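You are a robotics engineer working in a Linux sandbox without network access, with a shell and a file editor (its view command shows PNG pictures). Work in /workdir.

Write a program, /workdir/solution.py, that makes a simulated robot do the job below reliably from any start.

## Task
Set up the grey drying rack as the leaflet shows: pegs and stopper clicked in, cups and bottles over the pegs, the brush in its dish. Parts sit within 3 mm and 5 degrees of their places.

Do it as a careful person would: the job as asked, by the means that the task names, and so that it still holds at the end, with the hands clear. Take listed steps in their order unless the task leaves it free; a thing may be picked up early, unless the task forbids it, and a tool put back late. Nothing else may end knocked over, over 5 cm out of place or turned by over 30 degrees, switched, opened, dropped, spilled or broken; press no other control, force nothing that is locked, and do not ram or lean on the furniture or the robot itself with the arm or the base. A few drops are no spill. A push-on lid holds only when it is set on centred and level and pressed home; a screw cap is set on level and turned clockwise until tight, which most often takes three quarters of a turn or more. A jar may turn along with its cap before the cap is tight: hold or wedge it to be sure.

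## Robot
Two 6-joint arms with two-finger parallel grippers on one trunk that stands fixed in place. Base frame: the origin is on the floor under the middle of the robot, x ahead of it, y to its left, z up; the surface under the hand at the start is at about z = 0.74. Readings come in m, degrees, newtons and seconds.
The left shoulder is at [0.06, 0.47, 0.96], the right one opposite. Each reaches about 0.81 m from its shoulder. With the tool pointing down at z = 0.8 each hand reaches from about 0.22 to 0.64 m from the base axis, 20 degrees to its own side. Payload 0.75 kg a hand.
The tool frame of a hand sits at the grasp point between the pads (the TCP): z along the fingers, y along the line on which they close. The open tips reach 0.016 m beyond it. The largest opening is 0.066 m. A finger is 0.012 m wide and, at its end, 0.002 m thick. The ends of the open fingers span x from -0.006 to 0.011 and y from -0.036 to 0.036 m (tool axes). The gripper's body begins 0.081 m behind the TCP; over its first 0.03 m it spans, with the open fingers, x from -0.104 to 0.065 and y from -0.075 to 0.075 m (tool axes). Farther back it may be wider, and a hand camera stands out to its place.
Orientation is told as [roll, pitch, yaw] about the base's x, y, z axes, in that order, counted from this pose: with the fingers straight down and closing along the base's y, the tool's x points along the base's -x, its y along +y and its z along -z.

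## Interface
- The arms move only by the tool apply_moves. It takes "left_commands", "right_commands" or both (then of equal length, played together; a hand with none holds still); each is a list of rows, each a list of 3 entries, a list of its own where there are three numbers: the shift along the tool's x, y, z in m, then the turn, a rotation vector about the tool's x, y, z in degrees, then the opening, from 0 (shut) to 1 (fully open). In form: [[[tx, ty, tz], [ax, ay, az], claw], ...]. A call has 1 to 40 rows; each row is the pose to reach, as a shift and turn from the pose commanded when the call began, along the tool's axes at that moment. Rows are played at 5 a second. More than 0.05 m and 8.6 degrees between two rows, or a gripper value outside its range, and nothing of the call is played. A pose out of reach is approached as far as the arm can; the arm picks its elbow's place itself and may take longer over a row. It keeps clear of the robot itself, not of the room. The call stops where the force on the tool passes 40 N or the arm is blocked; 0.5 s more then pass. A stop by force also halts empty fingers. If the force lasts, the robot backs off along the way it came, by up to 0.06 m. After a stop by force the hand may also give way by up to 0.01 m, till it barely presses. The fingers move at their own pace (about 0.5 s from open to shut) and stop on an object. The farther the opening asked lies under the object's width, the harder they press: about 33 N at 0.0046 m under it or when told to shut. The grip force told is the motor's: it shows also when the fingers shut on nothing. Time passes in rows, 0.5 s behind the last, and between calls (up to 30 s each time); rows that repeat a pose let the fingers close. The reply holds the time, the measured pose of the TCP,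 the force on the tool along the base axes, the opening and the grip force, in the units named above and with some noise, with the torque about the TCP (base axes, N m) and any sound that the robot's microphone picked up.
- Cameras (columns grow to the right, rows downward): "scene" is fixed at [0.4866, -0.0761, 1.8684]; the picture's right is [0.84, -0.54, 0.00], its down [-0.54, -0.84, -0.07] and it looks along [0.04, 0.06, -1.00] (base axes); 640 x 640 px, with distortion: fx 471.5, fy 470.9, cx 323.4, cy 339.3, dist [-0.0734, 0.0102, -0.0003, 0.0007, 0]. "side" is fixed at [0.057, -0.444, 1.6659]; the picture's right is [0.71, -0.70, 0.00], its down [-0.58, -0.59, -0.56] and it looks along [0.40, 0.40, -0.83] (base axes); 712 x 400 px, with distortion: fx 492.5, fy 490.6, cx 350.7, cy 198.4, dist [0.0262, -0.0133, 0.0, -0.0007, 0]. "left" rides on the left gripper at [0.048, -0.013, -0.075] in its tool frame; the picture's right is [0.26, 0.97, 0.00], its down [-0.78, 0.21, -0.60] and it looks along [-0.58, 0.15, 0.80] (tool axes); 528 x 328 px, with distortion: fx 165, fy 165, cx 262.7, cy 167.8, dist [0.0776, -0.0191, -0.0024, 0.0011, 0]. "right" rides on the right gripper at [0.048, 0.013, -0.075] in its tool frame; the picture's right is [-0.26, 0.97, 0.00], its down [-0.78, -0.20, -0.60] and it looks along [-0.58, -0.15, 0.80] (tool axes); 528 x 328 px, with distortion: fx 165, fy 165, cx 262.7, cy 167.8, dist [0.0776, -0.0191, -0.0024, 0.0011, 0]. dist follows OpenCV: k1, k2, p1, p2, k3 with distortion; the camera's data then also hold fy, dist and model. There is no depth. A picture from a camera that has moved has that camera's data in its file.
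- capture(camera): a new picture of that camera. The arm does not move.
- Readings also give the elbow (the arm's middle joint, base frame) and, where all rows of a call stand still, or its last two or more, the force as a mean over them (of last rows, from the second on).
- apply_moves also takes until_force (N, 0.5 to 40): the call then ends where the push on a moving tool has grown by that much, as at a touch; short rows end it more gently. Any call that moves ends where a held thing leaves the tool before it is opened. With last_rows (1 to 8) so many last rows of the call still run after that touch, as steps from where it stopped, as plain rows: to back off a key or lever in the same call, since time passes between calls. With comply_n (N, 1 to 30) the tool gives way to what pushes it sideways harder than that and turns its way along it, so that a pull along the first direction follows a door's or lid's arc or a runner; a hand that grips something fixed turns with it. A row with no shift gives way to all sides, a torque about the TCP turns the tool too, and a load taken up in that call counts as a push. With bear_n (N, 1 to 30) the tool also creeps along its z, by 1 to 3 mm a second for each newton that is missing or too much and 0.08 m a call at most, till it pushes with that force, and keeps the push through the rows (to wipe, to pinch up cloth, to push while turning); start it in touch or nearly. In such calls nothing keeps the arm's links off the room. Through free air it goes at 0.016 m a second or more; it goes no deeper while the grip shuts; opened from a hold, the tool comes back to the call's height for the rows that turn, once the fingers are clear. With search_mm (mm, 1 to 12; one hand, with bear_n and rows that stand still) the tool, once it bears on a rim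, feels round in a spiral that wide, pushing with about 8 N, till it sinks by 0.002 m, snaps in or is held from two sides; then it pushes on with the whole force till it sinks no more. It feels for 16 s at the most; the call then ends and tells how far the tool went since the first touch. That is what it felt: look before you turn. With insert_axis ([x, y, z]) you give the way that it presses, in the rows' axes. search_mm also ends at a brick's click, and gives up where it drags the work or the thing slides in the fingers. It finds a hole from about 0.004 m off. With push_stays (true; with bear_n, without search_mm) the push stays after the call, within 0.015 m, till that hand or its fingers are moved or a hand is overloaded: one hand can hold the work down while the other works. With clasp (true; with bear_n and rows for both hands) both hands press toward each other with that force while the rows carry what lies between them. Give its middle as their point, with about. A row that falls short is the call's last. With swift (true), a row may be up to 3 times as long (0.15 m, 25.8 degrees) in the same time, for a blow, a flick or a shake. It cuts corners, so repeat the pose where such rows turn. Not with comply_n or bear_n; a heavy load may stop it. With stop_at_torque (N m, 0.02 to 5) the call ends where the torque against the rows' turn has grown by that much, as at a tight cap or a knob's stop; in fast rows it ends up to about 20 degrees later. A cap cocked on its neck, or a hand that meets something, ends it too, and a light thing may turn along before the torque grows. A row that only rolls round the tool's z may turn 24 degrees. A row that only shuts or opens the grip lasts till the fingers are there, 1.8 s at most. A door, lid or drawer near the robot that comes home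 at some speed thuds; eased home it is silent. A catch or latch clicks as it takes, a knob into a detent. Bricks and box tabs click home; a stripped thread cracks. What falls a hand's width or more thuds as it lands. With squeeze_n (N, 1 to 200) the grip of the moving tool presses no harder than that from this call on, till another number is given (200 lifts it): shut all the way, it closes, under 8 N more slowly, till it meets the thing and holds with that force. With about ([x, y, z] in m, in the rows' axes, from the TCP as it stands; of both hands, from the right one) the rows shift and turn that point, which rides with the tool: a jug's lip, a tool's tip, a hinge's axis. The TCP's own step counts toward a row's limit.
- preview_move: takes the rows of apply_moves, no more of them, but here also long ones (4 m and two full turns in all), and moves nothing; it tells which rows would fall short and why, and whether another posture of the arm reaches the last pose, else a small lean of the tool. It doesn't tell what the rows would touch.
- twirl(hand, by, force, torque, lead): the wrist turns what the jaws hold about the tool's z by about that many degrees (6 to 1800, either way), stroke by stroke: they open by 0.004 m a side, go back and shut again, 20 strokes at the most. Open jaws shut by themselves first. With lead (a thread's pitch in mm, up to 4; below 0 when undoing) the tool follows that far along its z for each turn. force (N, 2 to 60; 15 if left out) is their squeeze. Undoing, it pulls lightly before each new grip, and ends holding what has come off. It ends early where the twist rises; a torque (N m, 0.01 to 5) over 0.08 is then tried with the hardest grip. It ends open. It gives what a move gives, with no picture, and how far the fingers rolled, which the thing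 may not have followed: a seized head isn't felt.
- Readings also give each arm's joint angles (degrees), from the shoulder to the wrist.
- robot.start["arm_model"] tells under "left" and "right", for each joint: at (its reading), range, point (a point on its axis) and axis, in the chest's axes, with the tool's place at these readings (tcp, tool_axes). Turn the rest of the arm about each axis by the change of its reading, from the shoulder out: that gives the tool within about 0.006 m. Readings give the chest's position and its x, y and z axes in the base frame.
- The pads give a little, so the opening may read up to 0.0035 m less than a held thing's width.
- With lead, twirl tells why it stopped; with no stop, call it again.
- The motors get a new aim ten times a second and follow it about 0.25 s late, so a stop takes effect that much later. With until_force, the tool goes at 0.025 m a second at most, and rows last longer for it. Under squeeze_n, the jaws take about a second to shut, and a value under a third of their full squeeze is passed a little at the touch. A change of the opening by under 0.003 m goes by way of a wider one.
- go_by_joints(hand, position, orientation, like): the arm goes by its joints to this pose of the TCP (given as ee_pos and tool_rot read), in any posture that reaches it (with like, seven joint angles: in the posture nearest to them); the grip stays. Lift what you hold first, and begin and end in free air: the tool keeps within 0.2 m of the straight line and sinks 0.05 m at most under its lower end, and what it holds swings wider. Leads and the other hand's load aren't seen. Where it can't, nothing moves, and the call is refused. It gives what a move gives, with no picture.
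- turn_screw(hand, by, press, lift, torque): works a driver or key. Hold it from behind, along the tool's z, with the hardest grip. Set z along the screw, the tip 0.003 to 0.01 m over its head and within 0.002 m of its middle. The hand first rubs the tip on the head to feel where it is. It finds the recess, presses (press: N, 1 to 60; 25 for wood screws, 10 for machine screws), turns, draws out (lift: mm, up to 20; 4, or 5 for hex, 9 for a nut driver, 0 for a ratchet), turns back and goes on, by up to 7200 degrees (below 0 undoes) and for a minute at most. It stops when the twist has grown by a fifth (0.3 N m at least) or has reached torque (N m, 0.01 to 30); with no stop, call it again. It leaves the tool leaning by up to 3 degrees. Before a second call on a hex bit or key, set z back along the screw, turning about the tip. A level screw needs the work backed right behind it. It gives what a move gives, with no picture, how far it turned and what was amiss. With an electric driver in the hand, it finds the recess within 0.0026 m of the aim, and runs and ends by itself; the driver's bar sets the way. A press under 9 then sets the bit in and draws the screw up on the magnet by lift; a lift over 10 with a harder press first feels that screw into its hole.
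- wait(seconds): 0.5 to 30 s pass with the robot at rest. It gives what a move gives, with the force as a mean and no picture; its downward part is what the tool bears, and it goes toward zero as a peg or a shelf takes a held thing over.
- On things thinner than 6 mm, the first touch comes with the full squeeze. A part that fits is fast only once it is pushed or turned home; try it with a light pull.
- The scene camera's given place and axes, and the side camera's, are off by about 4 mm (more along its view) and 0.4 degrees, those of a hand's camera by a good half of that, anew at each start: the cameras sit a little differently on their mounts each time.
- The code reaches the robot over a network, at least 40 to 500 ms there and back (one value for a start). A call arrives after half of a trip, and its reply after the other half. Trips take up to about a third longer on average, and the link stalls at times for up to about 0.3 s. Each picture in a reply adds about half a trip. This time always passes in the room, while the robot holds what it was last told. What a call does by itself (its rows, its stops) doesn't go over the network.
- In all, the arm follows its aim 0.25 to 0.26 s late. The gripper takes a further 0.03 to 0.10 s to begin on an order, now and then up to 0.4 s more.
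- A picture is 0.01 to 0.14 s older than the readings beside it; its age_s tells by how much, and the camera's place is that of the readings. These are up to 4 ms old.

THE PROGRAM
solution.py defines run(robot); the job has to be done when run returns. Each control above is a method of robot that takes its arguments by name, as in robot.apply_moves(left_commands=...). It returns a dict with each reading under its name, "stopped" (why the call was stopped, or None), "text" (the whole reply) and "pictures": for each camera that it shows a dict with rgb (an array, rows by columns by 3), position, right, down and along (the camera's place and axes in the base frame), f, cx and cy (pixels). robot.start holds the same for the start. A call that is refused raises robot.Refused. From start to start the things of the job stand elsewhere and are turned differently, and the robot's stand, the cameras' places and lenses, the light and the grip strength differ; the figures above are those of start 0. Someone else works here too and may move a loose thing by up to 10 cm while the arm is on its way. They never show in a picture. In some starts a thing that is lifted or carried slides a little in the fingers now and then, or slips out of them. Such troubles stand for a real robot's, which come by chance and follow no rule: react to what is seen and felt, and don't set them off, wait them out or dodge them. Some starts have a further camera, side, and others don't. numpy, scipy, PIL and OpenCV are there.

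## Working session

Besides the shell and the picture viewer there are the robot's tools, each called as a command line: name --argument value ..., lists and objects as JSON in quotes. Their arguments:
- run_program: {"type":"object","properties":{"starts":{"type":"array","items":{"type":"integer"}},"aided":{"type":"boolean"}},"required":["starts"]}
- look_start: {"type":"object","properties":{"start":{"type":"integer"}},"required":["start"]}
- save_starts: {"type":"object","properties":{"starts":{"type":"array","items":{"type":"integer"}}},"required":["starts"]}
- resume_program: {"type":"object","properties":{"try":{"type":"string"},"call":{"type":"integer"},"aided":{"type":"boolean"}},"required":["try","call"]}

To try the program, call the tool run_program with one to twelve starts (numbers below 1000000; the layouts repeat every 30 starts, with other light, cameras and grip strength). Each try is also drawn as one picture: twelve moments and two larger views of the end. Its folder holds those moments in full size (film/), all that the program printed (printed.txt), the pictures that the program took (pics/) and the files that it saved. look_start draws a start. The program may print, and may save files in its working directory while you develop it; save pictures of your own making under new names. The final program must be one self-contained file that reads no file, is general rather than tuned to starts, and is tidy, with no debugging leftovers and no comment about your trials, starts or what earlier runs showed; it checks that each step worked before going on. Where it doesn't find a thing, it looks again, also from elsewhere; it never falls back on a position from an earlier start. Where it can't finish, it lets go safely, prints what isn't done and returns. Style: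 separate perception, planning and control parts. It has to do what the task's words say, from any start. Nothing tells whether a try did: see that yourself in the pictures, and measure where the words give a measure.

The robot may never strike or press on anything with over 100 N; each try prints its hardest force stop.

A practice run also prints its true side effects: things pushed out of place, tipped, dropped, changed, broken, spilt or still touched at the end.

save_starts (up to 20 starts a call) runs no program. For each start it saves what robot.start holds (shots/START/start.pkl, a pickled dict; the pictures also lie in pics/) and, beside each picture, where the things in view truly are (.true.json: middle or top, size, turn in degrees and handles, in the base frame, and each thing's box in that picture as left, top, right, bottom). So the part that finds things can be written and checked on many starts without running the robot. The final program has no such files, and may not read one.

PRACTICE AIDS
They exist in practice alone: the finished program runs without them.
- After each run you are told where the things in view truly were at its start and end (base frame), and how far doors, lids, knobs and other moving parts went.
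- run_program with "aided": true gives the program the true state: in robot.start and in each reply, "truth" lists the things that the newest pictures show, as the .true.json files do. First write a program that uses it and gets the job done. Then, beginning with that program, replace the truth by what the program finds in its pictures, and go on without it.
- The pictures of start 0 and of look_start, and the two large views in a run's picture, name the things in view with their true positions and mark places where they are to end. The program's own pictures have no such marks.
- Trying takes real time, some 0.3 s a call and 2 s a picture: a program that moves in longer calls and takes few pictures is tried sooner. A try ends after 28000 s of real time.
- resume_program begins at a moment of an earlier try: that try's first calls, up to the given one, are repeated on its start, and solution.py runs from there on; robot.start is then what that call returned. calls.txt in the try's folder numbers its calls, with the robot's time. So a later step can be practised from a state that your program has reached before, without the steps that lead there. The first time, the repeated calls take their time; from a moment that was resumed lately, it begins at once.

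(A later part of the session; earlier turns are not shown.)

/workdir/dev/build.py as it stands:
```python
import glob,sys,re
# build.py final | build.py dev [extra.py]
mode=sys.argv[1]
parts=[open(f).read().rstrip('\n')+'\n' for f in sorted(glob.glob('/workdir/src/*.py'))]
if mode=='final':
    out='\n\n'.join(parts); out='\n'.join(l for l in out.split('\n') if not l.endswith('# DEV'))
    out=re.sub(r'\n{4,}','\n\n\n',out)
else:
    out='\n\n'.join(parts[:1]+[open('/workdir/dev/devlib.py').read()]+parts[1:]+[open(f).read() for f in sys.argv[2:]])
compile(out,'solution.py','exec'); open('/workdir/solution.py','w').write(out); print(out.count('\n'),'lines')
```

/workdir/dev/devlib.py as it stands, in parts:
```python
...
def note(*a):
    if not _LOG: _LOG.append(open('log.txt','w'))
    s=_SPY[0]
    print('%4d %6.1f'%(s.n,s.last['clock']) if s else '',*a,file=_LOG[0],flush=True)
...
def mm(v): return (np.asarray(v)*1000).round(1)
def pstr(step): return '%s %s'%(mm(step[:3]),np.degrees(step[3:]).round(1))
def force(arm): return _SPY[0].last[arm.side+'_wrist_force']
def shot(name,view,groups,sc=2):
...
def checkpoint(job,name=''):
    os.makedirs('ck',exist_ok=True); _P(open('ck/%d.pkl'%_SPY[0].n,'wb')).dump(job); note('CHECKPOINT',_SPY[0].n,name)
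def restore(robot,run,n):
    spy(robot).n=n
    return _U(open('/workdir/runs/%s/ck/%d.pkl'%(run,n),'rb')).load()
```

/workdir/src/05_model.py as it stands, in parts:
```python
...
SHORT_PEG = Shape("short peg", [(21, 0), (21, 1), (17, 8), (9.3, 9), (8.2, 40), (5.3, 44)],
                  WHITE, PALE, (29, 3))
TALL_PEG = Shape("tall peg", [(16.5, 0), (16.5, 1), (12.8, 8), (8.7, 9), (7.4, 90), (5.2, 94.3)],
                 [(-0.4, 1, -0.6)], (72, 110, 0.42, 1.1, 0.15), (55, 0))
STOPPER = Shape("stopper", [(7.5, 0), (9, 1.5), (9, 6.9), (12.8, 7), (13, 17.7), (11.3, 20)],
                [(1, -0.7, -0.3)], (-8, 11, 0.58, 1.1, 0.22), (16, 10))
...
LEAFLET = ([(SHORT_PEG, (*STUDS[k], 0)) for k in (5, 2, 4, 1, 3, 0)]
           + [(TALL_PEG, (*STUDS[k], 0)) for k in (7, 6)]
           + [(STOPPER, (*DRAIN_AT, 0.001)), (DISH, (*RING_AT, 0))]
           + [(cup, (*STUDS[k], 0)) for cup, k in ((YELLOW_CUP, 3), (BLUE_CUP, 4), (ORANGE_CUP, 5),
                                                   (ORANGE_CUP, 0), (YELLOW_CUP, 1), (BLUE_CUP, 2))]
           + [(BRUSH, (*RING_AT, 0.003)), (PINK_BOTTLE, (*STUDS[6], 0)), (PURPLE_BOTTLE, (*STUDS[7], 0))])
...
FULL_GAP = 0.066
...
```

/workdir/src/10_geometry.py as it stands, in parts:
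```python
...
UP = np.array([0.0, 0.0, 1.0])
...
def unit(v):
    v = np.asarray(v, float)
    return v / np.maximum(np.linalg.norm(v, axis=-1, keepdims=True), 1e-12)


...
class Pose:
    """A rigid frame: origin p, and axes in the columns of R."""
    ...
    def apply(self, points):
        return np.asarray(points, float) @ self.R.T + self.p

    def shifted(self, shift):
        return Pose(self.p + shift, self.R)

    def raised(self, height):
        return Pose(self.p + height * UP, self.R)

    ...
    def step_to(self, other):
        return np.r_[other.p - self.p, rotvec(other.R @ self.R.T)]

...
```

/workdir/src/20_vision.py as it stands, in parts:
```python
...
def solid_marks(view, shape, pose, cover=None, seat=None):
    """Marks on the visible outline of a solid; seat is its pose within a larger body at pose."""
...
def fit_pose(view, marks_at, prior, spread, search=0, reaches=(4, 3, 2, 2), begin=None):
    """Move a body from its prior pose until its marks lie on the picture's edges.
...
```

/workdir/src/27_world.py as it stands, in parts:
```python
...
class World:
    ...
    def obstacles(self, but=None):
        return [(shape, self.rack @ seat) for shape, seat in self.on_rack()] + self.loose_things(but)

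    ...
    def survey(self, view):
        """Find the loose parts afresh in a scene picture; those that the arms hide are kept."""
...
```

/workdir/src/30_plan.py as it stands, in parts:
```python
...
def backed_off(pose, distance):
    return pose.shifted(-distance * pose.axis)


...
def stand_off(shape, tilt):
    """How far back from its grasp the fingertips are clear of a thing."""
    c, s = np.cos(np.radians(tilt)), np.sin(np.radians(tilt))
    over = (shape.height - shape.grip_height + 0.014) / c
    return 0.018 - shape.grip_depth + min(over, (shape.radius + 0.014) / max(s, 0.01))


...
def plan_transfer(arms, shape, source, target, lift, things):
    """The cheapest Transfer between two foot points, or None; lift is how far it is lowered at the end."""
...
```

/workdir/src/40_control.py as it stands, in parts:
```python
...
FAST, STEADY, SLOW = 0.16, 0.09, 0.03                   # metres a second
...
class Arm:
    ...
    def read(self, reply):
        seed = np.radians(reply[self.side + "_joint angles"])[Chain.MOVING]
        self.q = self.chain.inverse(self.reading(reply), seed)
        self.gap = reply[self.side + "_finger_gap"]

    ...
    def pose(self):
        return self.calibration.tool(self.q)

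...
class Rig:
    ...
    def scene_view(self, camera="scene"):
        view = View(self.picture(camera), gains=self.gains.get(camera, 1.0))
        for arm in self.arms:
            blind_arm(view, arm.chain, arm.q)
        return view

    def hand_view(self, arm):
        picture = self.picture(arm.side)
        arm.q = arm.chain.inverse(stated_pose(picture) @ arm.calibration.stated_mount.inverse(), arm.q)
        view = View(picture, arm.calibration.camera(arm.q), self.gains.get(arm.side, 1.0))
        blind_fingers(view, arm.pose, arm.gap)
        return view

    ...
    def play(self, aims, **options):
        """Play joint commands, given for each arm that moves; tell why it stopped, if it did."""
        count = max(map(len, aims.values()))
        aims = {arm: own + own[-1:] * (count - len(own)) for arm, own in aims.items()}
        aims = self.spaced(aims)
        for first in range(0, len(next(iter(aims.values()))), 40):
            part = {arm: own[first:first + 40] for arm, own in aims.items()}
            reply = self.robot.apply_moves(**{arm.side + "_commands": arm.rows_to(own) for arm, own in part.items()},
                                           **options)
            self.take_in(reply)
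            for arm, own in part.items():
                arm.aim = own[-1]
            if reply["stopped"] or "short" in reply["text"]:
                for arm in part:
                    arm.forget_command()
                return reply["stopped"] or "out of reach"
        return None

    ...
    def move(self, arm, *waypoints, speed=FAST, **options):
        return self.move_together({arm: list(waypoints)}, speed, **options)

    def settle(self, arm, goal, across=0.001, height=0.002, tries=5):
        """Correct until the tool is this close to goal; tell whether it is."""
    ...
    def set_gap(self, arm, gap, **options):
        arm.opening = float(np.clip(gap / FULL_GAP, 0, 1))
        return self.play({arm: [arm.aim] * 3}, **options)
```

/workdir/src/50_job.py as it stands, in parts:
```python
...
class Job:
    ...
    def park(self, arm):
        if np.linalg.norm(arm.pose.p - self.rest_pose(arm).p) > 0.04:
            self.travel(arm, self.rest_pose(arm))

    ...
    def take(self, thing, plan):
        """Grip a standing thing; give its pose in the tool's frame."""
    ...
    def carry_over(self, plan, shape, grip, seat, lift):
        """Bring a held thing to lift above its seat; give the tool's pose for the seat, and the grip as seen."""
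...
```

```bash
cd /workdir; cat > dev/e7.py <<'E'
def look(job,arm,shape,seat,name):
    view=job.rig.hand_view(arm); want=job.world.rack@Pose(seat)
    f=fit_pose(view,lambda p:[solid_marks(view,shape,p)],want,[.001,.001,.005]+[.05,.05,1e-4],8); note(name,pstr(want.step_to(f.pose)),'%.2f'%f.support); shot(name,view,[solid_marks(view,shape,f.pose)])
def run(robot):
    job=restore(robot,'008_start0',61); rig,world=job.rig,job.world
    for (shape,seat) in LEAFLET[:9]:
        world.survey(rig.scene_view())
        thing=min((t for t in world.loose if t.shape is shape),key=lambda t:t.pose.p[0])
        plan=plan_transfer(rig.arms,shape,thing.pose.p,world.rack.apply(seat),0.03,world.obstacles(thing))
        if not plan: note('NO PLAN',shape.name,mm(thing.pose.p)); continue
        arm=plan.arm
        note('plan',shape.name,arm.side,plan.tilt,plan.take_azimuth,plan.put_azimuth)
        grip=job.take(thing,plan)
        goal,grip=job.carry_over(plan,shape,grip,seat,0.015 if shape is not STOPPER else 0.010)
        checkpoint(job,'over'); rig.heard=''
        rig.move(arm,goal.raised(0.007 if shape is not STOPPER else 0.003),speed=SLOW,free=False); note('started',pstr(goal.step_to(arm.pose)),force(arm))
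        gap,ledge={SHORT_PEG:(0.025,0.0085),TALL_PEG:(0.021,0.0085),STOPPER:(0.036,0.020)}[shape]
        rig.set_gap(arm,gap); note('loosened',pstr(goal.step_to(arm.pose)),force(arm),mm(arm.gap))
        look(job,arm,shape,seat,'dropped')
        press=Pose(world.rack.apply(seat)+ledge*UP-goal.R@[0.0076,0,0.016],goal.R)
        if shape is STOPPER:
            rig.move(arm,press.raised(0.012),speed=SLOW); rig.set_gap(arm,0.008); rig.settle(arm,press.raised(0.008),0.002)
        for z in (5,1,-3,-7,-11,-15,-20):
            st=rig.move(arm,press.raised(z/1000),speed=SLOW,free=False); note('down',z,pstr(press.step_to(arm.pose)),force(arm),mm(arm.gap))
            if st or 'snap' in rig.heard or 'click' in rig.heard: break
        rig.move(arm,press.raised(0.006),speed=SLOW)
        rig.set_gap(arm,0.045)
        rig.move(arm,backed_off(goal,stand_off(shape,plan.tilt)),speed=STEADY); rig.set_gap(arm,FULL_GAP)
        look(job,arm,shape,seat,'result')
        world.fitted.append((shape,Pose(seat)))
        checkpoint(job,'fitted')
    job.park(arm)
E
python dev/build.py dev dev/e7.py; sed -n 58,63p runs/008_start0/calls.txt
```

```text
1475 lines
58 121.7 s apply_moves
59 123.6 s apply_moves
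60 128.8 s apply_moves
61 129.2 s capture
62 129.9 s capture
63 134.8 s apply_moves
```

resume_program --try "008_start0" --call 61

```text
start 0: the program crashed; ended at 569 s after 257 calls; force stops 0; side effects: none; picture: runs/009_start0/film.png
truly, at the start (base frame, m): grey drying rack middle [0.534, 0.021, 0.753], turned -90.0 degrees; yellow espresso cup middle [0.463, -0.351, 0.772], turned -88.0 degrees; blue espresso cup middle [0.467, -0.434, 0.772], turned -88.0 degrees; orange espresso cup middle [0.46, -0.268, 0.772], turned -88.0 degrees; orange espresso cup middle [0.546, -0.265, 0.772], turned -88.0 degrees; yellow espresso cup middle [0.549, -0.348, 0.772], turned -88.0 degrees; blue espresso cup middle [0.553, -0.431, 0.772], turned -88.0 degrees; pink drinking bottle middle [0.674, -0.403, 0.814], turned -88.0 degrees; purple drinking bottle middle [0.669, -0.283, 0.814], turned -88.0 degrees; white brush dish middle [0.588, 0.264, 0.756], turned -92.0 degrees; round pot brush middle [0.588, 0.409, 0.777], turned -92.0 degrees; short white peg middle [0.438, 0.422, 0.766], turned -92.0 degrees; short white peg middle [0.436, 0.344, 0.766], turned -92.0 degrees; short white peg middle [0.433, 0.266, 0.766], turned -92.0 degrees; short white peg middle [0.51, 0.42, 0.766], turned -92.0 degrees; short white peg middle [0.508, 0.342, 0.766], turned -92.0 degrees
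truly, at the end (base frame, m): grey drying rack middle [0.408, 0.025, 0.753], turned -86.0 degrees; yellow espresso cup middle [0.463, -0.351, 0.772], turned -88.0 degrees; blue espresso cup middle [0.467, -0.434, 0.772], turned -88.0 degrees; orange espresso cup middle [0.46, -0.268, 0.772], turned -88.0 degrees; orange espresso cup middle [0.546, -0.265, 0.772], turned -88.0 degrees; yellow espresso cup middle [0.549, -0.348, 0.772], turned -88.0 degrees; blue espresso cup middle [0.553, -0.431, 0.772], turned -88.0 degrees; pink drinking bottle middle [0.674, -0.403, 0.814], turned -88.0 degrees; purple drinking bottle middle [0.669, -0.283, 0.814], turned -88.0 degrees; white brush dish middle [0.588, 0.264, 0.756], turned -92.0 degrees; round pot brush middle [0.588, 0.409, 0.777], turned -92.0 degrees; short white peg middle [0.327, -0.025, 0.781], turned -136.0 degrees; short white peg middle [0.403, 0.062, 0.78], turned -114.0 degrees; short white peg middle [0.408, -0.018, 0.78], turned -114.0 degrees; short white peg middle [0.315, 0.138, 0.776], turned -141.0 degrees; short white peg middle [0.397, 0.144, 0.776], turned -117.0 degrees
Traceback (most recent call last):
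  File "solution.py", line 1456, in run
    grip=job.take(thing,plan)
  File "solution.py", line 1400, in take
    raise Trouble(f"the {shape.name} is not where it was")
<run_path>.Trouble: the stopper is not where it was
```

```bash
cd /workdir; grep -vE "take |held|approach|at grasp|gap .* expected|rack seen|over" runs/009_start0/log.txt | cut -c1-150; tail -3 runs/009_start0/log.txt
```

```text
  62  129.2 plan short peg left 15 -28.073075517067778 -54.097078462678795
  83  165.2 started [ 1.3 -1.7 13.4] [-0.5 -0.5 -0.1] [-4.0, 5.9, 3.7]
  84  167.0 loosened [ 2.  -1.2 12.7] [-0.2 -0.7 -0.2] [-9.9, 11.9, 3.0] 25.2
  85  167.0 dropped [ 0.  -1.   7.3] [ 1.9  6.3 -0. ] 0.56
  86  169.3 down 5 [ 0.3 -1.9 10.8] [-0.6 -0.4 -0.1] [-5.6, 8.0, 3.3] 25.2
  87  171.1 down 1 [ 1.4 -1.2  8.2] [-0.5 -0.7  0.3] [-6.0, 7.3, 3.6] 25.2
  88  173.0 down -3 [ 2.6 -2.5  6.4] [-0.8 -0.7  0.1] [-10.1, 14.5, 5.5] 25.2
  89  174.9 down -7 [ 3.2 -3.3  5.4] [-1.1 -1.  -0.1] [-4.2, 6.6, 8.3] 25.2
  90  176.9 down -11 [ 4.1 -4.3  4.6] [-1.3 -1.1 -0. ] [-9.2, 13.2, 10.5] 25.2
  91  179.0 down -15 [ 4.4 -5.3  3.6] [-1.4 -1.2  0.1] [-3.2, 4.0, 14.9] 25.2
  92  181.4 down -20 [ 5.7 -6.9  1.7] [-2.  -1.4  0.1] [-2.4, 2.6, 16.7] 25.6
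  97  189.0 result [-0.2 -0.2  4.2] [-3.3 -3.  -0. ] 0.89
  97  189.0 CHECKPOINT 97 fitted
  98  189.0 plan short peg left 20 -6.341290574285761 -61.1884343176074
 117  225.3 started [-0.5 -1.  11.5] [-0.4  0.1 -0.1] [-3.9, 5.8, 8.2]
 118  227.0 loosened [-1.3 -0.2  6.6] [-0.1  0.4  0.1] [-3.2, 5.8, 3.5] 25.2
 119  227.0 dropped [-1.  -1.7  2.7] [-0.9  0.9  0. ] 0.24
 120  229.2 down 5 [-0.2 -2.3  8.4] [-0.4  0.2  0.2] [0.1, 1.7, 4.8] 25.2
 121  230.8 down 1 [ 0.2 -3.3  6.7] [-0.7  0.   0. ] [-2.4, 2.9, 7.5] 25.2
 122  232.5 down -3 [ 0.8 -3.8  5. ] [-0.8 -0.2  0. ] [-2.5, 3.0, 7.7] 25.6
 123  234.8 down -7 [ 1.8 -5.5  3.9] [-1.3 -0.5  0.1] [-2.4, 3.1, 11.7] 24.8
 124  236.8 down -11 [ 2.  -6.4  3.3] [-1.5 -0.7  0.1] [-3.4, 7.5, 14.7] 24.8
 125  238.9 down -15 [ 2.6 -7.3  2.9] [-1.9 -0.9  0.1] [-4.2, 7.9, 17.9] 24.8
 126  241.2 down -20 [ 3.1 -8.1  2.4] [-2.2 -1.2  0.2] [-3.9, 7.7, 18.9] 25.0
 131  248.4 result [-2.6 -0.2  4.7] [-1.2 -1.7 -0. ] 0.96
 131  248.4 CHECKPOINT 131 fitted
 132  248.4 plan short peg left 20 -17.660707832773216 -49.161964523467525
 154  287.2 started [-0.2  0.2 10.9] [0.1 0.1 0. ] [0.1, 0.0, 7.8]
 155  288.7 loosened [-0.5  0.6  8.8] [ 0.3  0.1 -0. ] [-0.9, -1.5, 3.5] 25.0
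 156  288.7 dropped [-0.7 -1.4  0.9] [0.4 0.3 0. ] 0.22
 157  291.1 down 5 [-0.4 -0.1  7.3] [0.2 0.1 0. ] [1.6, -0.2, 6.3] 25.2
 158  292.7 down 1 [-0.2 -0.4  5.8] [ 0.2 -0.1 -0. ] [-2.8, 1.3, 7.9] 25.2
 159  294.8 down -3 [ 1.1 -2.5  3.8] [-0.6 -0.4 -0.1] [-4.4, 4.0, 8.6] 24.4
 160  296.5 down -7 [ 2.  -3.2  3.7] [-0.8 -0.6 -0.1] [-1.9, 1.1, 12.0] 24.6
 161  298.4 down -11 [ 3.2 -4.3  2.6] [-1.2 -1.1 -0.2] [-2.1, 2.1, 14.9] 25.6
 162  300.9 down -15 [ 4.  -5.6  1.9] [-1.4 -1.5  0.1] [4.3, -4.6, -0.5] 24.6
 167  308.1 result [-2.9  0.1  3.7] [ 1.8 -0.   0. ] 0.88
 167  308.1 CHECKPOINT 167 fitted
 168  308.1 plan short peg left 15 -24.226996076794364 -56.91696121764576
 187  341.1 started [ 0.8 -1.6  9.5] [-0.4 -0.1 -0. ] [0.1, -1.2, 5.9]
 188  342.8 loosened [ 1.  -0.7  7.9] [-0.2 -0.2 -0.1] [1.1, -0.6, 4.8] 25.2
 189  342.8 dropped [0.1 0.1 8.9] [ 3.4  4.1 -0. ] 0.66
 190  345.1 down 5 [-0.1  0.1  7.4] [-0.3 -0.3 -0.1] [-4.1, 7.9, 6.8] 25.2
 191  346.8 down 1 [ 0.2 -0.5  6.5] [-0.5 -0.2 -0.1] [-5.9, 7.5, 9.1] 25.2
 192  348.5 down -3 [ 1.7 -2.5  4.3] [-0.8 -0.5  0. ] [-6.2, 10.9, 11.9] 25.2
 193  350.2    reply apply_moves None ['heard: snap']
 193  350.2 down -7 [ 1.5 -2.9  0.5] [-0.7 -0.5  0. ] [-2.7, 4.9, 13.3] 25.2
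 198  357.2 result [ 0.3  0.1 -0.1] [-0.1  0.2 -0. ] 0.93
 198  357.2 CHECKPOINT 198 fitted
 199  357.2 plan short peg left 20 -15.272599447605227 -43.41959024328256
 214  385.2 started [0.3 0.1 8.4] [-0.1  0.1  0.2] [0.1, -0.8, 4.9]
 215  386.9 loosened [0.2 0.4 7.4] [0.  0.2 0.2] [-2.9, 2.1, 4.8] 25.2
 216  386.9 dropped [ 0.2 -0.3  7.9] [-2.2 -0.6  0. ] 0.74
 217  389.3 down 5 [-0.1 -0.   6.9] [0.2 0.3 0.3] [-3.1, 3.5, 6.0] 25.2
 218  390.9 down 1 [ 1.1 -1.2  5.7] [-0.2 -0.   0.3] [-2.8, 2.7, 10.7] 25.2
 219  392.4 down -3 [ 1.7 -1.7  3.1] [-0.2 -0.2  0.2] [-5.4, 6.0, 15.4] 25.2
 220  394.2    reply apply_moves None ['heard: snap']
 220  394.2 down -7 [ 1.9 -1.7 -0.3] [-0.3 -0.3  0.1] [-3.4, 4.4, 18.3] 25.2
 225  401.1 result [ 0.3 -0.3 -0.9] [-0.2  0.1 -0. ] 0.99
 225  401.1 CHECKPOINT 225 fitted
 226  401.1 plan short peg left 20 -5.62343096712759 -51.78268950557587
 242  431.5 started [-1.2 -0.2  7.5] [ 0.1  0.2 -0.3] [-3.4, 3.9, 5.5]
 243  433.3 loosened [-0.8 -0.5  6.9] [ 0.   0.3 -0. ] [-1.6, 2.8, 3.1] 25.2
 244  433.3 dropped [ 0.3 -0.2  7.1] [-2.4 -1.3  0. ] 0.80
 245  435.5 down 5 [ 0.9 -2.2  7.3] [-0.   0.   0.1] [1.5, 0.0, 5.8] 25.2
 246  437.0 down 1 [ 1.4 -3.3  5.3] [-0.3 -0.2 -0.1] [1.1, -2.7, 7.7] 25.2
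 247  438.5 down -3 [ 1.7 -3.5  3.4] [-0.4 -0.3 -0.1] [-3.3, 3.8, 17.1] 25.2
 248  440.3    reply apply_moves None ['heard: snap']
 248  440.3 down -7 [ 1.8 -3.5  0.2] [-0.7 -0.6 -0.3] [-3.3, 2.2, 18.6] 25.2
 253  447.2 result [ 0.4 -0.3 -0.7] [-0.1  0.4 -0. ] 0.97
 253  447.2 CHECKPOINT 253 fitted
 254  447.2 plan tall peg left 20 18.016910958120285 -44.27623700245917
 273  483.5 started [ 1.6 -0.8 12.2] [-0.3 -0.4  0.5] [0.3, -0.4, 8.6]
 274  485.3 loosened [0.8 0.2 7.9] [-0.  -0.1  0.5] [-3.7, 5.0, 3.1] 20.6
 275  485.3 dropped [0.3 0.  6.6] [ 2.2 -1.7  0. ] 0.45
 276  488.4 down 5 [ 0.8 -0.8  7.8] [-0.2 -0.4  0.4] [-1.1, 0.5, 7.9] 21.0
 277  490.0 down 1 [ 1.6 -1.5  6.1] [-0.3 -0.6  0.1] [-0.3, 0.6, 7.8] 21.2
 278  491.7 down -3 [ 1.7 -1.4  4.8] [-0.3 -0.8  0.2] [-7.9, 7.7, 11.6] 21.6
 279  493.4 down -7 [ 3.3 -2.5  3.9] [-0.6 -1.1  0.1] [-8.9, 8.8, 12.8] 21.8
 280  495.8 down -11 [ 3.8 -4.9  3.2] [-1.3 -1.4 -0.1] [0.9, -0.7, -0.1] 20.8
 285  504.1 result [-0.2  0.8  5.3] [3.7 1.6 0. ] 0.99
 285  504.1 CHECKPOINT 285 fitted
 286  504.1 plan tall peg left 20 -4.653837324371051 -37.06012195707585
 301  534.2 started [ 0.3 -2.2 13.6] [-0.3 -0.4  0.1] [-1.3, 2.0, 7.5]
 302  536.0 loosened [ 0.5 -2.2 11. ] [-0.3 -0.7  0.1] [-2.8, 2.9, 2.3] 20.6
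 303  536.0 dropped [ 0.5 -0.4  3.5] [ 3.2 -1.1  0. ] 0.31
 304  539.4 down 5 [ 0.6 -2.   8.6] [-0.1 -0.5  0.1] [2.0, -2.2, 3.8] 20.6
 305  541.0 down 1 [ 0.7 -2.1  6.5] [-0.2 -0.6  0.2] [1.6, -1.3, 6.1] 20.6
 306  542.7 down -3 [ 1.2 -2.3  5.3] [-0.3 -0.8  0.1] [-5.4, 4.4, 8.6] 20.6
 307  544.5 down -7 [ 3.4 -3.8  3.8] [-0.7 -1.3  0. ] [-5.2, 4.3, 12.0] 20.6
 308  546.4 down -11 [ 4.5 -4.7  2.9] [-0.9 -1.6 -0.3] [-3.8, 2.8, 15.9] 20.6
 309  549.7 down -15 [ 6.6 -6.2 -2.3] [-1.1 -1.6 -0.2] [0.6, -1.5, 11.7] 21.6
 310  552.0 down -20 [ 8.5 -7.5 -5. ] [-1.5 -2.1 -0.2] [2.2, -0.2, -0.5] 21.4
 315  560.3 result [0.2 0.6 1.5] [-0.1 -0.1  0. ] 0.34
 315  560.3 CHECKPOINT 315 fitted
 316  560.3 plan stopper left 25 36.77829935365624 -62.16710826225087
 315  560.3 CHECKPOINT 315 fitted
 316  560.3 plan stopper left 25 36.77829935365624 -62.16710826225087
 318  568.0 take stopper [0. 0. 0.] 0.00 0 [0. 1.]
```

```bash
cd /workdir; grep -E "reply" runs/009_start0/log.txt | cut -c1-300; sed -n '/ 131 .*CHECK/,/ 156 /p' runs/009_start0/log.txt | cut -c1-150; ls runs/009_start0/shots | tr '\n' ' '; python - <<'E'
import cv2,numpy as np
def c(n,box=(330,150,730,500)):
    im=cv2.imread('runs/009_start0/shots/'+n+'.jpg'); return im[box[1]:box[3],box[0]:box[2]]
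N=['0085_dropped','0097_result','0119_dropped','0131_result','0156_dropped','0167_result','0216_dropped','0225_result']
ims=[c(n) for n in N]
cv2.imwrite('tmp/a.jpg',np.vstack([np.hstack(ims[:4]),np.hstack(ims[4:])]))
E
```

```text
 162  300.9    reply apply_moves stopped in row 5 (left hand): the held thing left the tool; the commanded pose is now the measured one ['stopped in row 5 (left hand): the held thing left the tool; the commanded pose is now the measured one']
 193  350.2    reply apply_moves None ['heard: snap']
 220  394.2    reply apply_moves None ['heard: snap']
 248  440.3    reply apply_moves None ['heard: snap']
 280  495.8    reply apply_moves stopped in row 5 (left hand): the held thing left the tool; the commanded pose is now the measured one ['stopped in row 5 (left hand): the held thing left the tool; the commanded pose is now the measured one']
 310  552.0    reply apply_moves stopped in row 6 (left hand): the held thing left the tool; the commanded pose is now the measured one ['stopped in row 6 (left hand): the held thing left the tool; the commanded pose is now the measured one']
 131  248.4 CHECKPOINT 131 fitted
 132  248.4 plan short peg left 20 -17.660707832773216 -49.161964523467525
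 134  255.2 take short peg [-1.4  0.6 -0.6] 0.99 90 [0.81 1.  ]
 139  264.5 approach [0.3 0.2 3.2] [-0.1  0.  -0.1]
 140  266.0 at grasp [0.4 0.4 0.7] [-0.1  0.   0.1]
 141  268.0 gap 16.0 expected 17.2 [1.7 0.2 1. ] [ 0.2 -0.2  0.4]
 143  269.5 held [-0.2  0.4  0.6] [ 0.2  0.5 -0.1] 0.93 74 gap 16.0 sd [ 0.4  0.1  0.4 15.9 25.1]
 145  274.3 held [-0.1  0.   0.2] [-0.2 -0.5  0.1] 1.00 80 gap 16.0 sd [ 0.2  0.2  0.3 16.4 14.3]
 145  274.3 rack seen [-4. -1.  2.] [-0.1  0.2  0.5] 0.48 185
 148  279.4 over [ 0.7  0.1 -0. ] [-0.  -0.2  0. ]
 149  279.4 held [ 0. -0.  0.] [-0.1  0.1  0. ] 1.00 80 gap 16.0 sd [ 0.2  0.2  0.3 17.5 15.3]
 149  279.4 rack seen [-3.5 -1.2  1.7] [-0.1  0.1  0.6] 0.32 120
 153  285.6 over [ 0.2 -0.2 -0.2] [-0.1  0.1  0. ]
 153  285.6 CHECKPOINT 153 over
 154  287.2 started [-0.2  0.2 10.9] [0.1 0.1 0. ] [0.1, 0.0, 7.8]
 155  288.7 loosened [-0.5  0.6  8.8] [ 0.3  0.1 -0. ] [-0.9, -1.5, 3.5] 25.0
 156  288.7 dropped [-0.7 -1.4  0.9] [0.4 0.3 0. ] 0.22
0064_take.jpg 0070_held.jpg 0072_held.jpg 0072_rack.jpg 0078_held.jpg 0078_rack.jpg 0085_dropped.jpg 0097_result.jpg 0100_take.jpg 0106_held.jpg 0108_held.jpg 0108_rack.jpg 0114_held.jpg 0114_rack.jpg 0119_dropped.jpg 0131_result.jpg 0134_take.jpg 0143_held.jpg 0145_held.jpg 0145_rack.jpg 0149_held.jpg 0149_rack.jpg 0156_dropped.jpg 0167_result.jpg 0170_take.jpg 0177_held.jpg 0179_held.jpg 0179_rack.jpg 0181_held.jpg 0181_rack.jpg 0189_dropped.jpg 0198_result.jpg 0201_take.jpg 0206_held.jpg 0208_held.jpg 0208_rack.jpg 0212_held.jpg 0212_rack.jpg 0216_dropped.jpg 0225_result.jpg 0228_take.jpg 0234_held.jpg 0236_held.jpg 0236_rack.jpg 0240_held.jpg 0240_rack.jpg 0244_dropped.jpg 0253_result.jpg 0256_take.jpg 0263_held.jpg 0265_held.jpg 0265_rack.jpg 0271_held.jpg 0271_rack.jpg 0275_dropped.jpg 0285_result.jpg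 0288_take.jpg 0294_held.jpg 0296_held.jpg 0296_rack.jpg 0298_held.jpg 0298_rack.jpg 0303_dropped.jpg 0315_result.jpg 0318_take.jpg 
```

View /workdir/tmp/a.jpg

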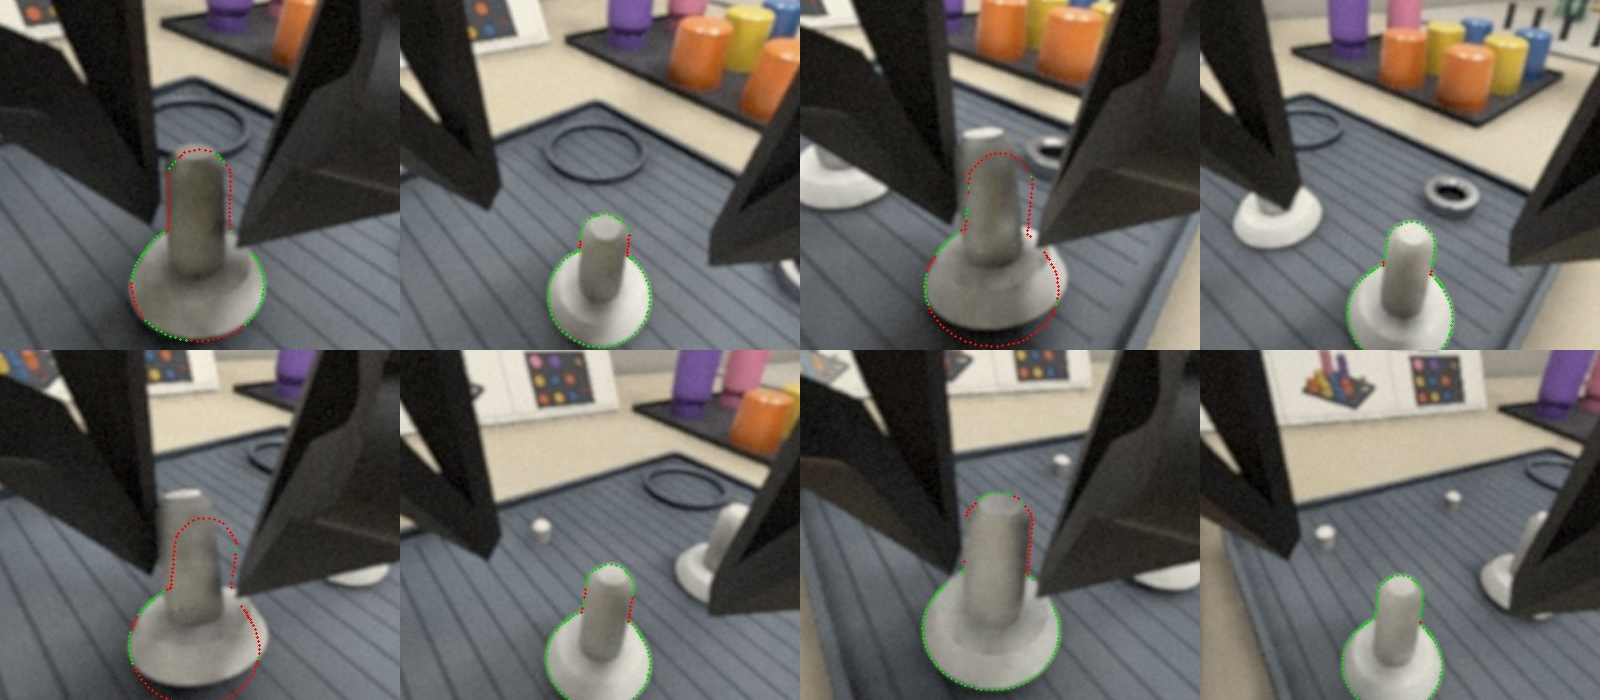

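```bash
cd /workdir; grep -E "rack seen" runs/009_start0/log.txt | cut -c1-150; python - <<'E'
import cv2,numpy as np
N=['0072_rack','0145_rack']
cv2.imwrite('tmp/a.jpg',np.vstack([cv2.imread('runs/009_start0/shots/'+n+'.jpg')[100:] for n in N]))
E
```

```text
  72  149.8 rack seen [ 1.  -0.3  0.3] [-0.1  0.  -0. ] 0.90 220
  78  157.5 rack seen [0.  0.1 0.3] [-0.1  0.  -0. ] 0.91 192
 108  212.5 rack seen [ 1.3 -0.1  0.4] [-0.1  0.1  0. ] 0.76 221
 114  220.2 rack seen [ 1.  -0.   0.6] [-0.  0. -0.] 0.76 209
 145  274.3 rack seen [-4. -1.  2.] [-0.1  0.2  0.5] 0.48 185
 149  279.4 rack seen [-3.5 -1.2  1.7] [-0.1  0.1  0.6] 0.32 120
 179  329.7 rack seen [-2.7  0.1 -0.1] [-0. -0.  0.] 0.74 238
 181  332.2 rack seen [-0.6 -0.2  0.5] [ 0.  -0.  -0.1] 0.75 216
 208  376.4 rack seen [-0.4 -2.5  1.5] [-0.   0.1 -0.5] 0.29 104
 212  381.7 rack seen [ 0.2  0.4 -0.2] [-0.  -0.1  0.1] 0.74 245
 236  422.6 rack seen [-0.3 -0.4  0.1] [-0.   0.  -0.1] 0.79 154
 240  427.8 rack seen [0.  0.3 0.3] [-0.  0.  0.] 0.79 142
 265  472.1 rack seen [ 0.9 -3.4 -0.5] [ 0.1  0.  -0.1] 0.28 71
 271  479.8 rack seen [ 1.  -3.5  0.4] [-0.   0.   0.2] 0.24 58
 296  526.9 rack seen [ 0.4 -0.4  2.7] [ 0. -0.  0.] 0.50 172
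 298  529.4 rack seen [ 0.5 -0.7  2.4] [ 0.  -0.1  0.1] 0.47 151
```

View /workdir/tmp/a.jpg

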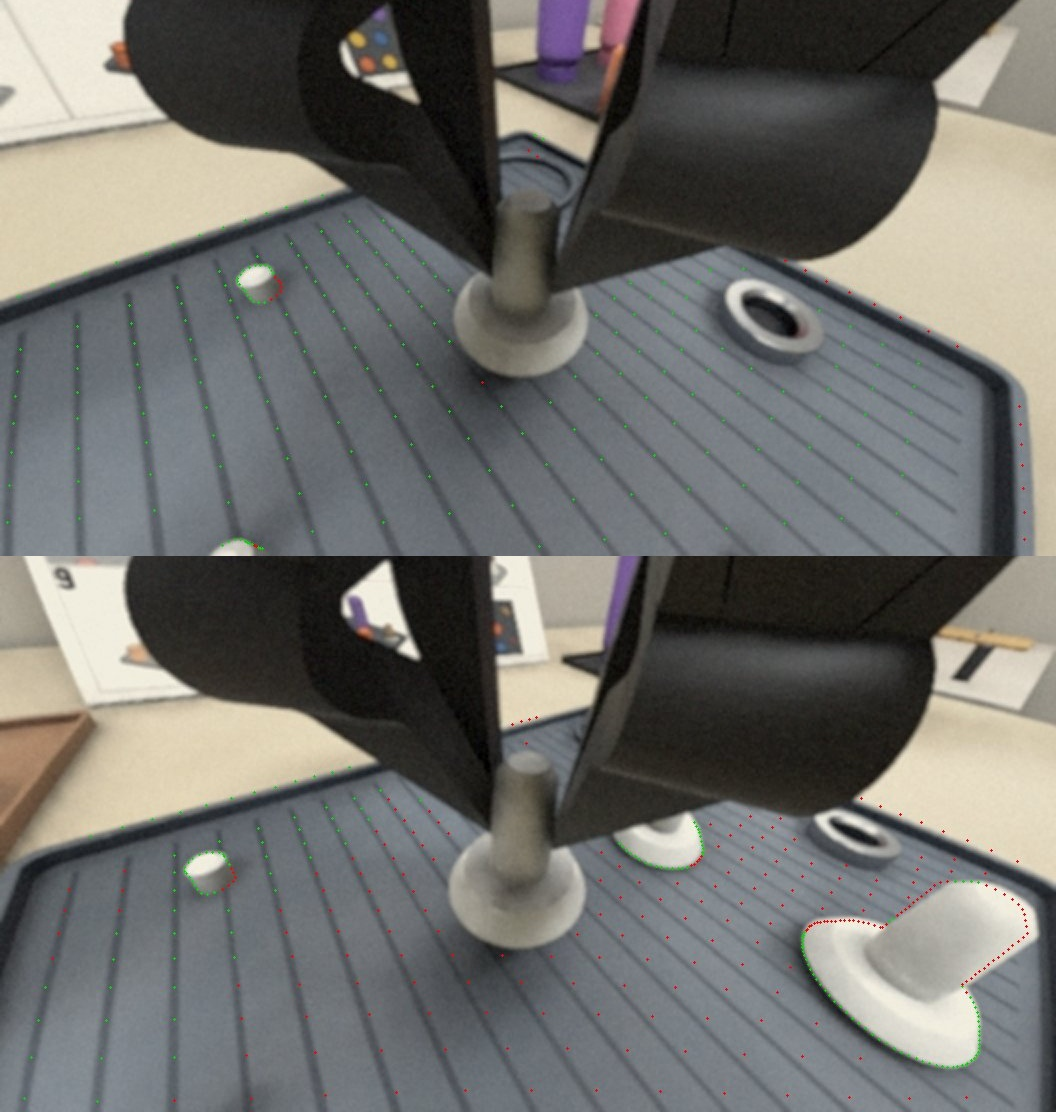

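```bash
cd /workdir; python - <<'E'
import cv2,numpy as np,glob
a=cv2.imread('runs/009_start0/shots/0318_take.jpg')
f=sorted(glob.glob('runs/009_start0/pics/*scene.png')); print(f[-3:])
b=cv2.imread(f[-1])[90:418,110:438]; 
cv2.imwrite('tmp/a.jpg',np.hstack([a,cv2.resize(b,None,fx=2,fy=2)]))
E
```

```text
['runs/009_start0/pics/291_scene.png', 'runs/009_start0/pics/325_scene.png', 'runs/009_start0/pics/356_scene.png']
```

View /workdir/tmp/a.jpg

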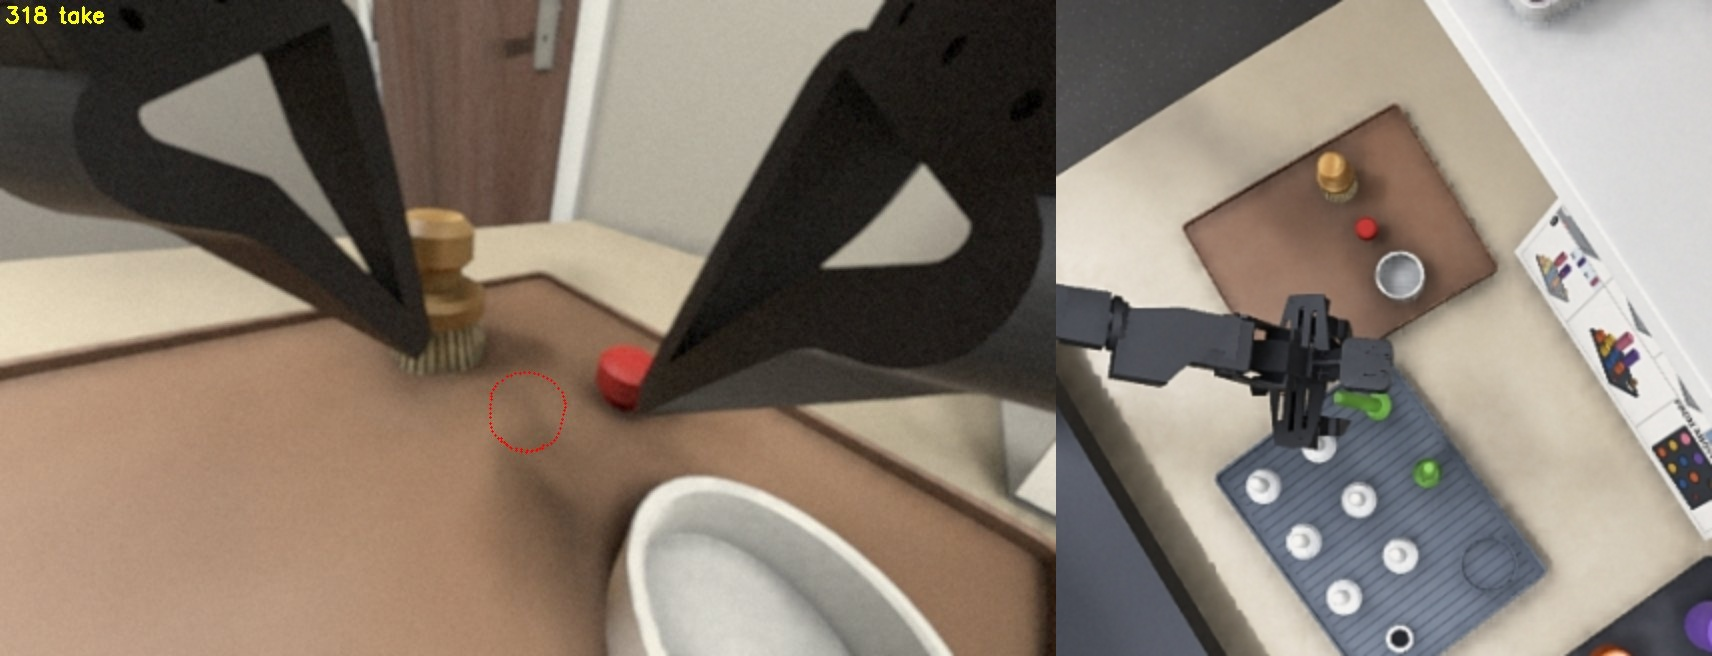

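```bash
cd /workdir; python - <<'E'
p='dev/devlib.py'; s=open(p).read()
s+='''
def record(arm):
    l=_SPY[0].last
    with open('statics.txt','a') as f: print(_SPY[0].n,arm.sign,*arm.q,*arm.aim,*l[arm.side+'_wrist_force'],*l[arm.side+'_ft_torque'],file=f)
'''
open(p,'w').write(s)
p='src/40_control.py'; s=open(p).read()
s=s.replace("""                arm.aim = own[-1]
""","""                arm.aim = own[-1]
                record(arm)  # DEV
""")
open(p,'w').write(s)
E
cat > dev/e7.py <<'E'
def look(job,arm,shape,seat,name):
    view=job.rig.hand_view(arm); want=job.world.rack@Pose(seat)
    f=max((fit_pose(view,lambda p:[solid_marks(view,shape,p)],want.raised(h),[.001,.001,.005]+[.05,.05,1e-4],8) for h in (0,.004,.008)),key=lambda f:f.support)
    note(name,pstr(want.step_to(f.pose)),'%.2f'%f.support); shot(name,view,[solid_marks(view,shape,f.pose)])
def run(robot):
    job=restore(robot,'008_start0',61); rig,world=job.rig,job.world
    for (shape,seat) in LEAFLET[:9]:
        for attempt in range(3):
            world.survey(rig.scene_view())
            thing=min((t for t in world.loose if t.shape is shape),key=lambda t:t.pose.p[0])
            plan=plan_transfer(rig.arms,shape,thing.pose.p,world.rack.apply(seat),0.03,world.obstacles(thing))
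            if not plan: note('NO PLAN',shape.name,mm(thing.pose.p)); return
            arm=plan.arm
            note('plan',shape.name,arm.side,plan.tilt,plan.take_azimuth,plan.put_azimuth)
            try: grip=job.take(thing,plan); break
            except Trouble: job.park(arm)
        goal,grip=job.carry_over(plan,shape,grip,seat,0.015 if shape is not STOPPER else 0.010)
        checkpoint(job,'over'); rig.heard=''
        inward=unit((arm.chain.shoulder-goal.p)*[1,1,0])
        for z in ((0.007,0.004,0.001) if shape is not STOPPER else (0.003,0)):
            rig.move(arm,goal.raised(z).shifted(0.4*max(0,.009-z)*inward*(shape is not STOPPER)),speed=SLOW,free=False); note('started',pstr(goal.step_to(arm.pose)),force(arm))
            if arm.pose.p[2]<goal.p[2]+(0.0095 if shape is not STOPPER else .005): break
        gap,ledge={SHORT_PEG:(0.024,0.0085),TALL_PEG:(0.021,0.0085),STOPPER:(0.036,0.020)}[shape]
        rig.set_gap(arm,0.03 if shape is not STOPPER else gap); note('loosened',pstr(goal.step_to(arm.pose)),force(arm),mm(arm.gap))
        look(job,arm,shape,seat,'dropped')
        press=Pose(world.rack.apply(seat)+ledge*UP-goal.R@[0.0076,0,0.016],goal.R)
        if shape is STOPPER:
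            rig.move(arm,press.raised(0.012),speed=SLOW); rig.set_gap(arm,0.008); rig.settle(arm,press.raised(0.008),0.002)
        else: rig.set_gap(arm,gap)
        bias=np.zeros(3)
        for z in (5,1,-3,-7,-11,-15,-20,-25):
            over=max(min(arm.pose.p[2]-press.p[2],0.007)-z/1000,0)
            st=rig.move(arm,press.raised(z/1000).shifted(bias+0.4*over*inward),speed=SLOW,free=False); e=press.step_to(arm.pose)
            note('down',z,mm(bias),pstr(e),force(arm),mm(arm.gap))
            if st or 'snap' in rig.heard or 'click' in rig.heard: break
            bias[:2]-=0.5*e[:2]
        rig.move(arm,press.raised(0.006),speed=SLOW)
        rig.set_gap(arm,0.045)
        rig.move(arm,backed_off(goal,stand_off(shape,plan.tilt)),speed=STEADY); rig.set_gap(arm,FULL_GAP)
        look(job,arm,shape,seat,'result')
        world.fitted.append((shape,Pose(seat)))
        checkpoint(job,'fitted')
    job.park(arm)
E
python dev/build.py dev dev/e7.py
```

```text
1491 lines
```

resume_program --try "008_start0" --call 61

```text
start 0: the program crashed; ended at 387 s after 152 calls; force stops 0; side effects: none; picture: runs/010_start0/film.png
truly, at the start (base frame, m): grey drying rack middle [0.534, 0.021, 0.753], turned -90.0 degrees; yellow espresso cup middle [0.463, -0.351, 0.772], turned -88.0 degrees; blue espresso cup middle [0.467, -0.434, 0.772], turned -88.0 degrees; orange espresso cup middle [0.46, -0.268, 0.772], turned -88.0 degrees; orange espresso cup middle [0.546, -0.265, 0.772], turned -88.0 degrees; yellow espresso cup middle [0.549, -0.348, 0.772], turned -88.0 degrees; blue espresso cup middle [0.553, -0.431, 0.772], turned -88.0 degrees; pink drinking bottle middle [0.674, -0.403, 0.814], turned -88.0 degrees; purple drinking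 bottle middle [0.669, -0.283, 0.814], turned -88.0 degrees; white brush dish middle [0.588, 0.264, 0.756], turned -92.0 degrees; round pot brush middle [0.588, 0.409, 0.777], turned -92.0 degrees; short white peg middle [0.438, 0.422, 0.766], turned -92.0 degrees; short white peg middle [0.436, 0.344, 0.766], turned -92.0 degrees; short white peg middle [0.433, 0.266, 0.766], turned -92.0 degrees; short white peg middle [0.51, 0.42, 0.766], turned -92.0 degrees; short white peg middle [0.508, 0.342, 0.766], turned -92.0 degrees
truly, at the end (base frame, m): grey drying rack middle [0.408, 0.025, 0.753], turned -86.0 degrees; yellow espresso cup middle [0.463, -0.351, 0.772], turned -88.0 degrees; blue espresso cup middle [0.467, -0.434, 0.772], turned -88.0 degrees; orange espresso cup middle [0.46, -0.268, 0.772], turned -88.0 degrees; orange espresso cup middle [0.546, -0.265, 0.772], turned -88.0 degrees; yellow espresso cup middle [0.549, -0.348, 0.772], turned -88.0 degrees; blue espresso cup middle [0.553, -0.431, 0.772], turned -88.0 degrees; pink drinking bottle middle [0.674, -0.403, 0.814], turned -88.0 degrees; purple drinking bottle middle [0.669, -0.283, 0.814], turned -88.0 degrees; white brush dish middle [0.588, 0.264, 0.756], turned -92.0 degrees; round pot brush middle [0.588, 0.409, 0.777], turned -92.0 degrees; short white peg middle [0.327, -0.025, 0.776], turned -143.0 degrees; short white peg middle [0.403, 0.062, 0.776], turned -124.0 degrees; short white peg middle [0.409, -0.019, 0.776], turned -116.0 degrees; short white peg middle [0.51, 0.42, 0.766], turned -92.0 degrees; short white peg middle [0.398, 0.144, 0.776], turned -120.0 degrees
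Traceback (most recent call last):
  File "solution.py", line 1458, in run
    thing=min((t for t in world.loose if t.shape is shape),key=lambda t:t.pose.p[0])
ValueError: min() iterable argument is empty
```

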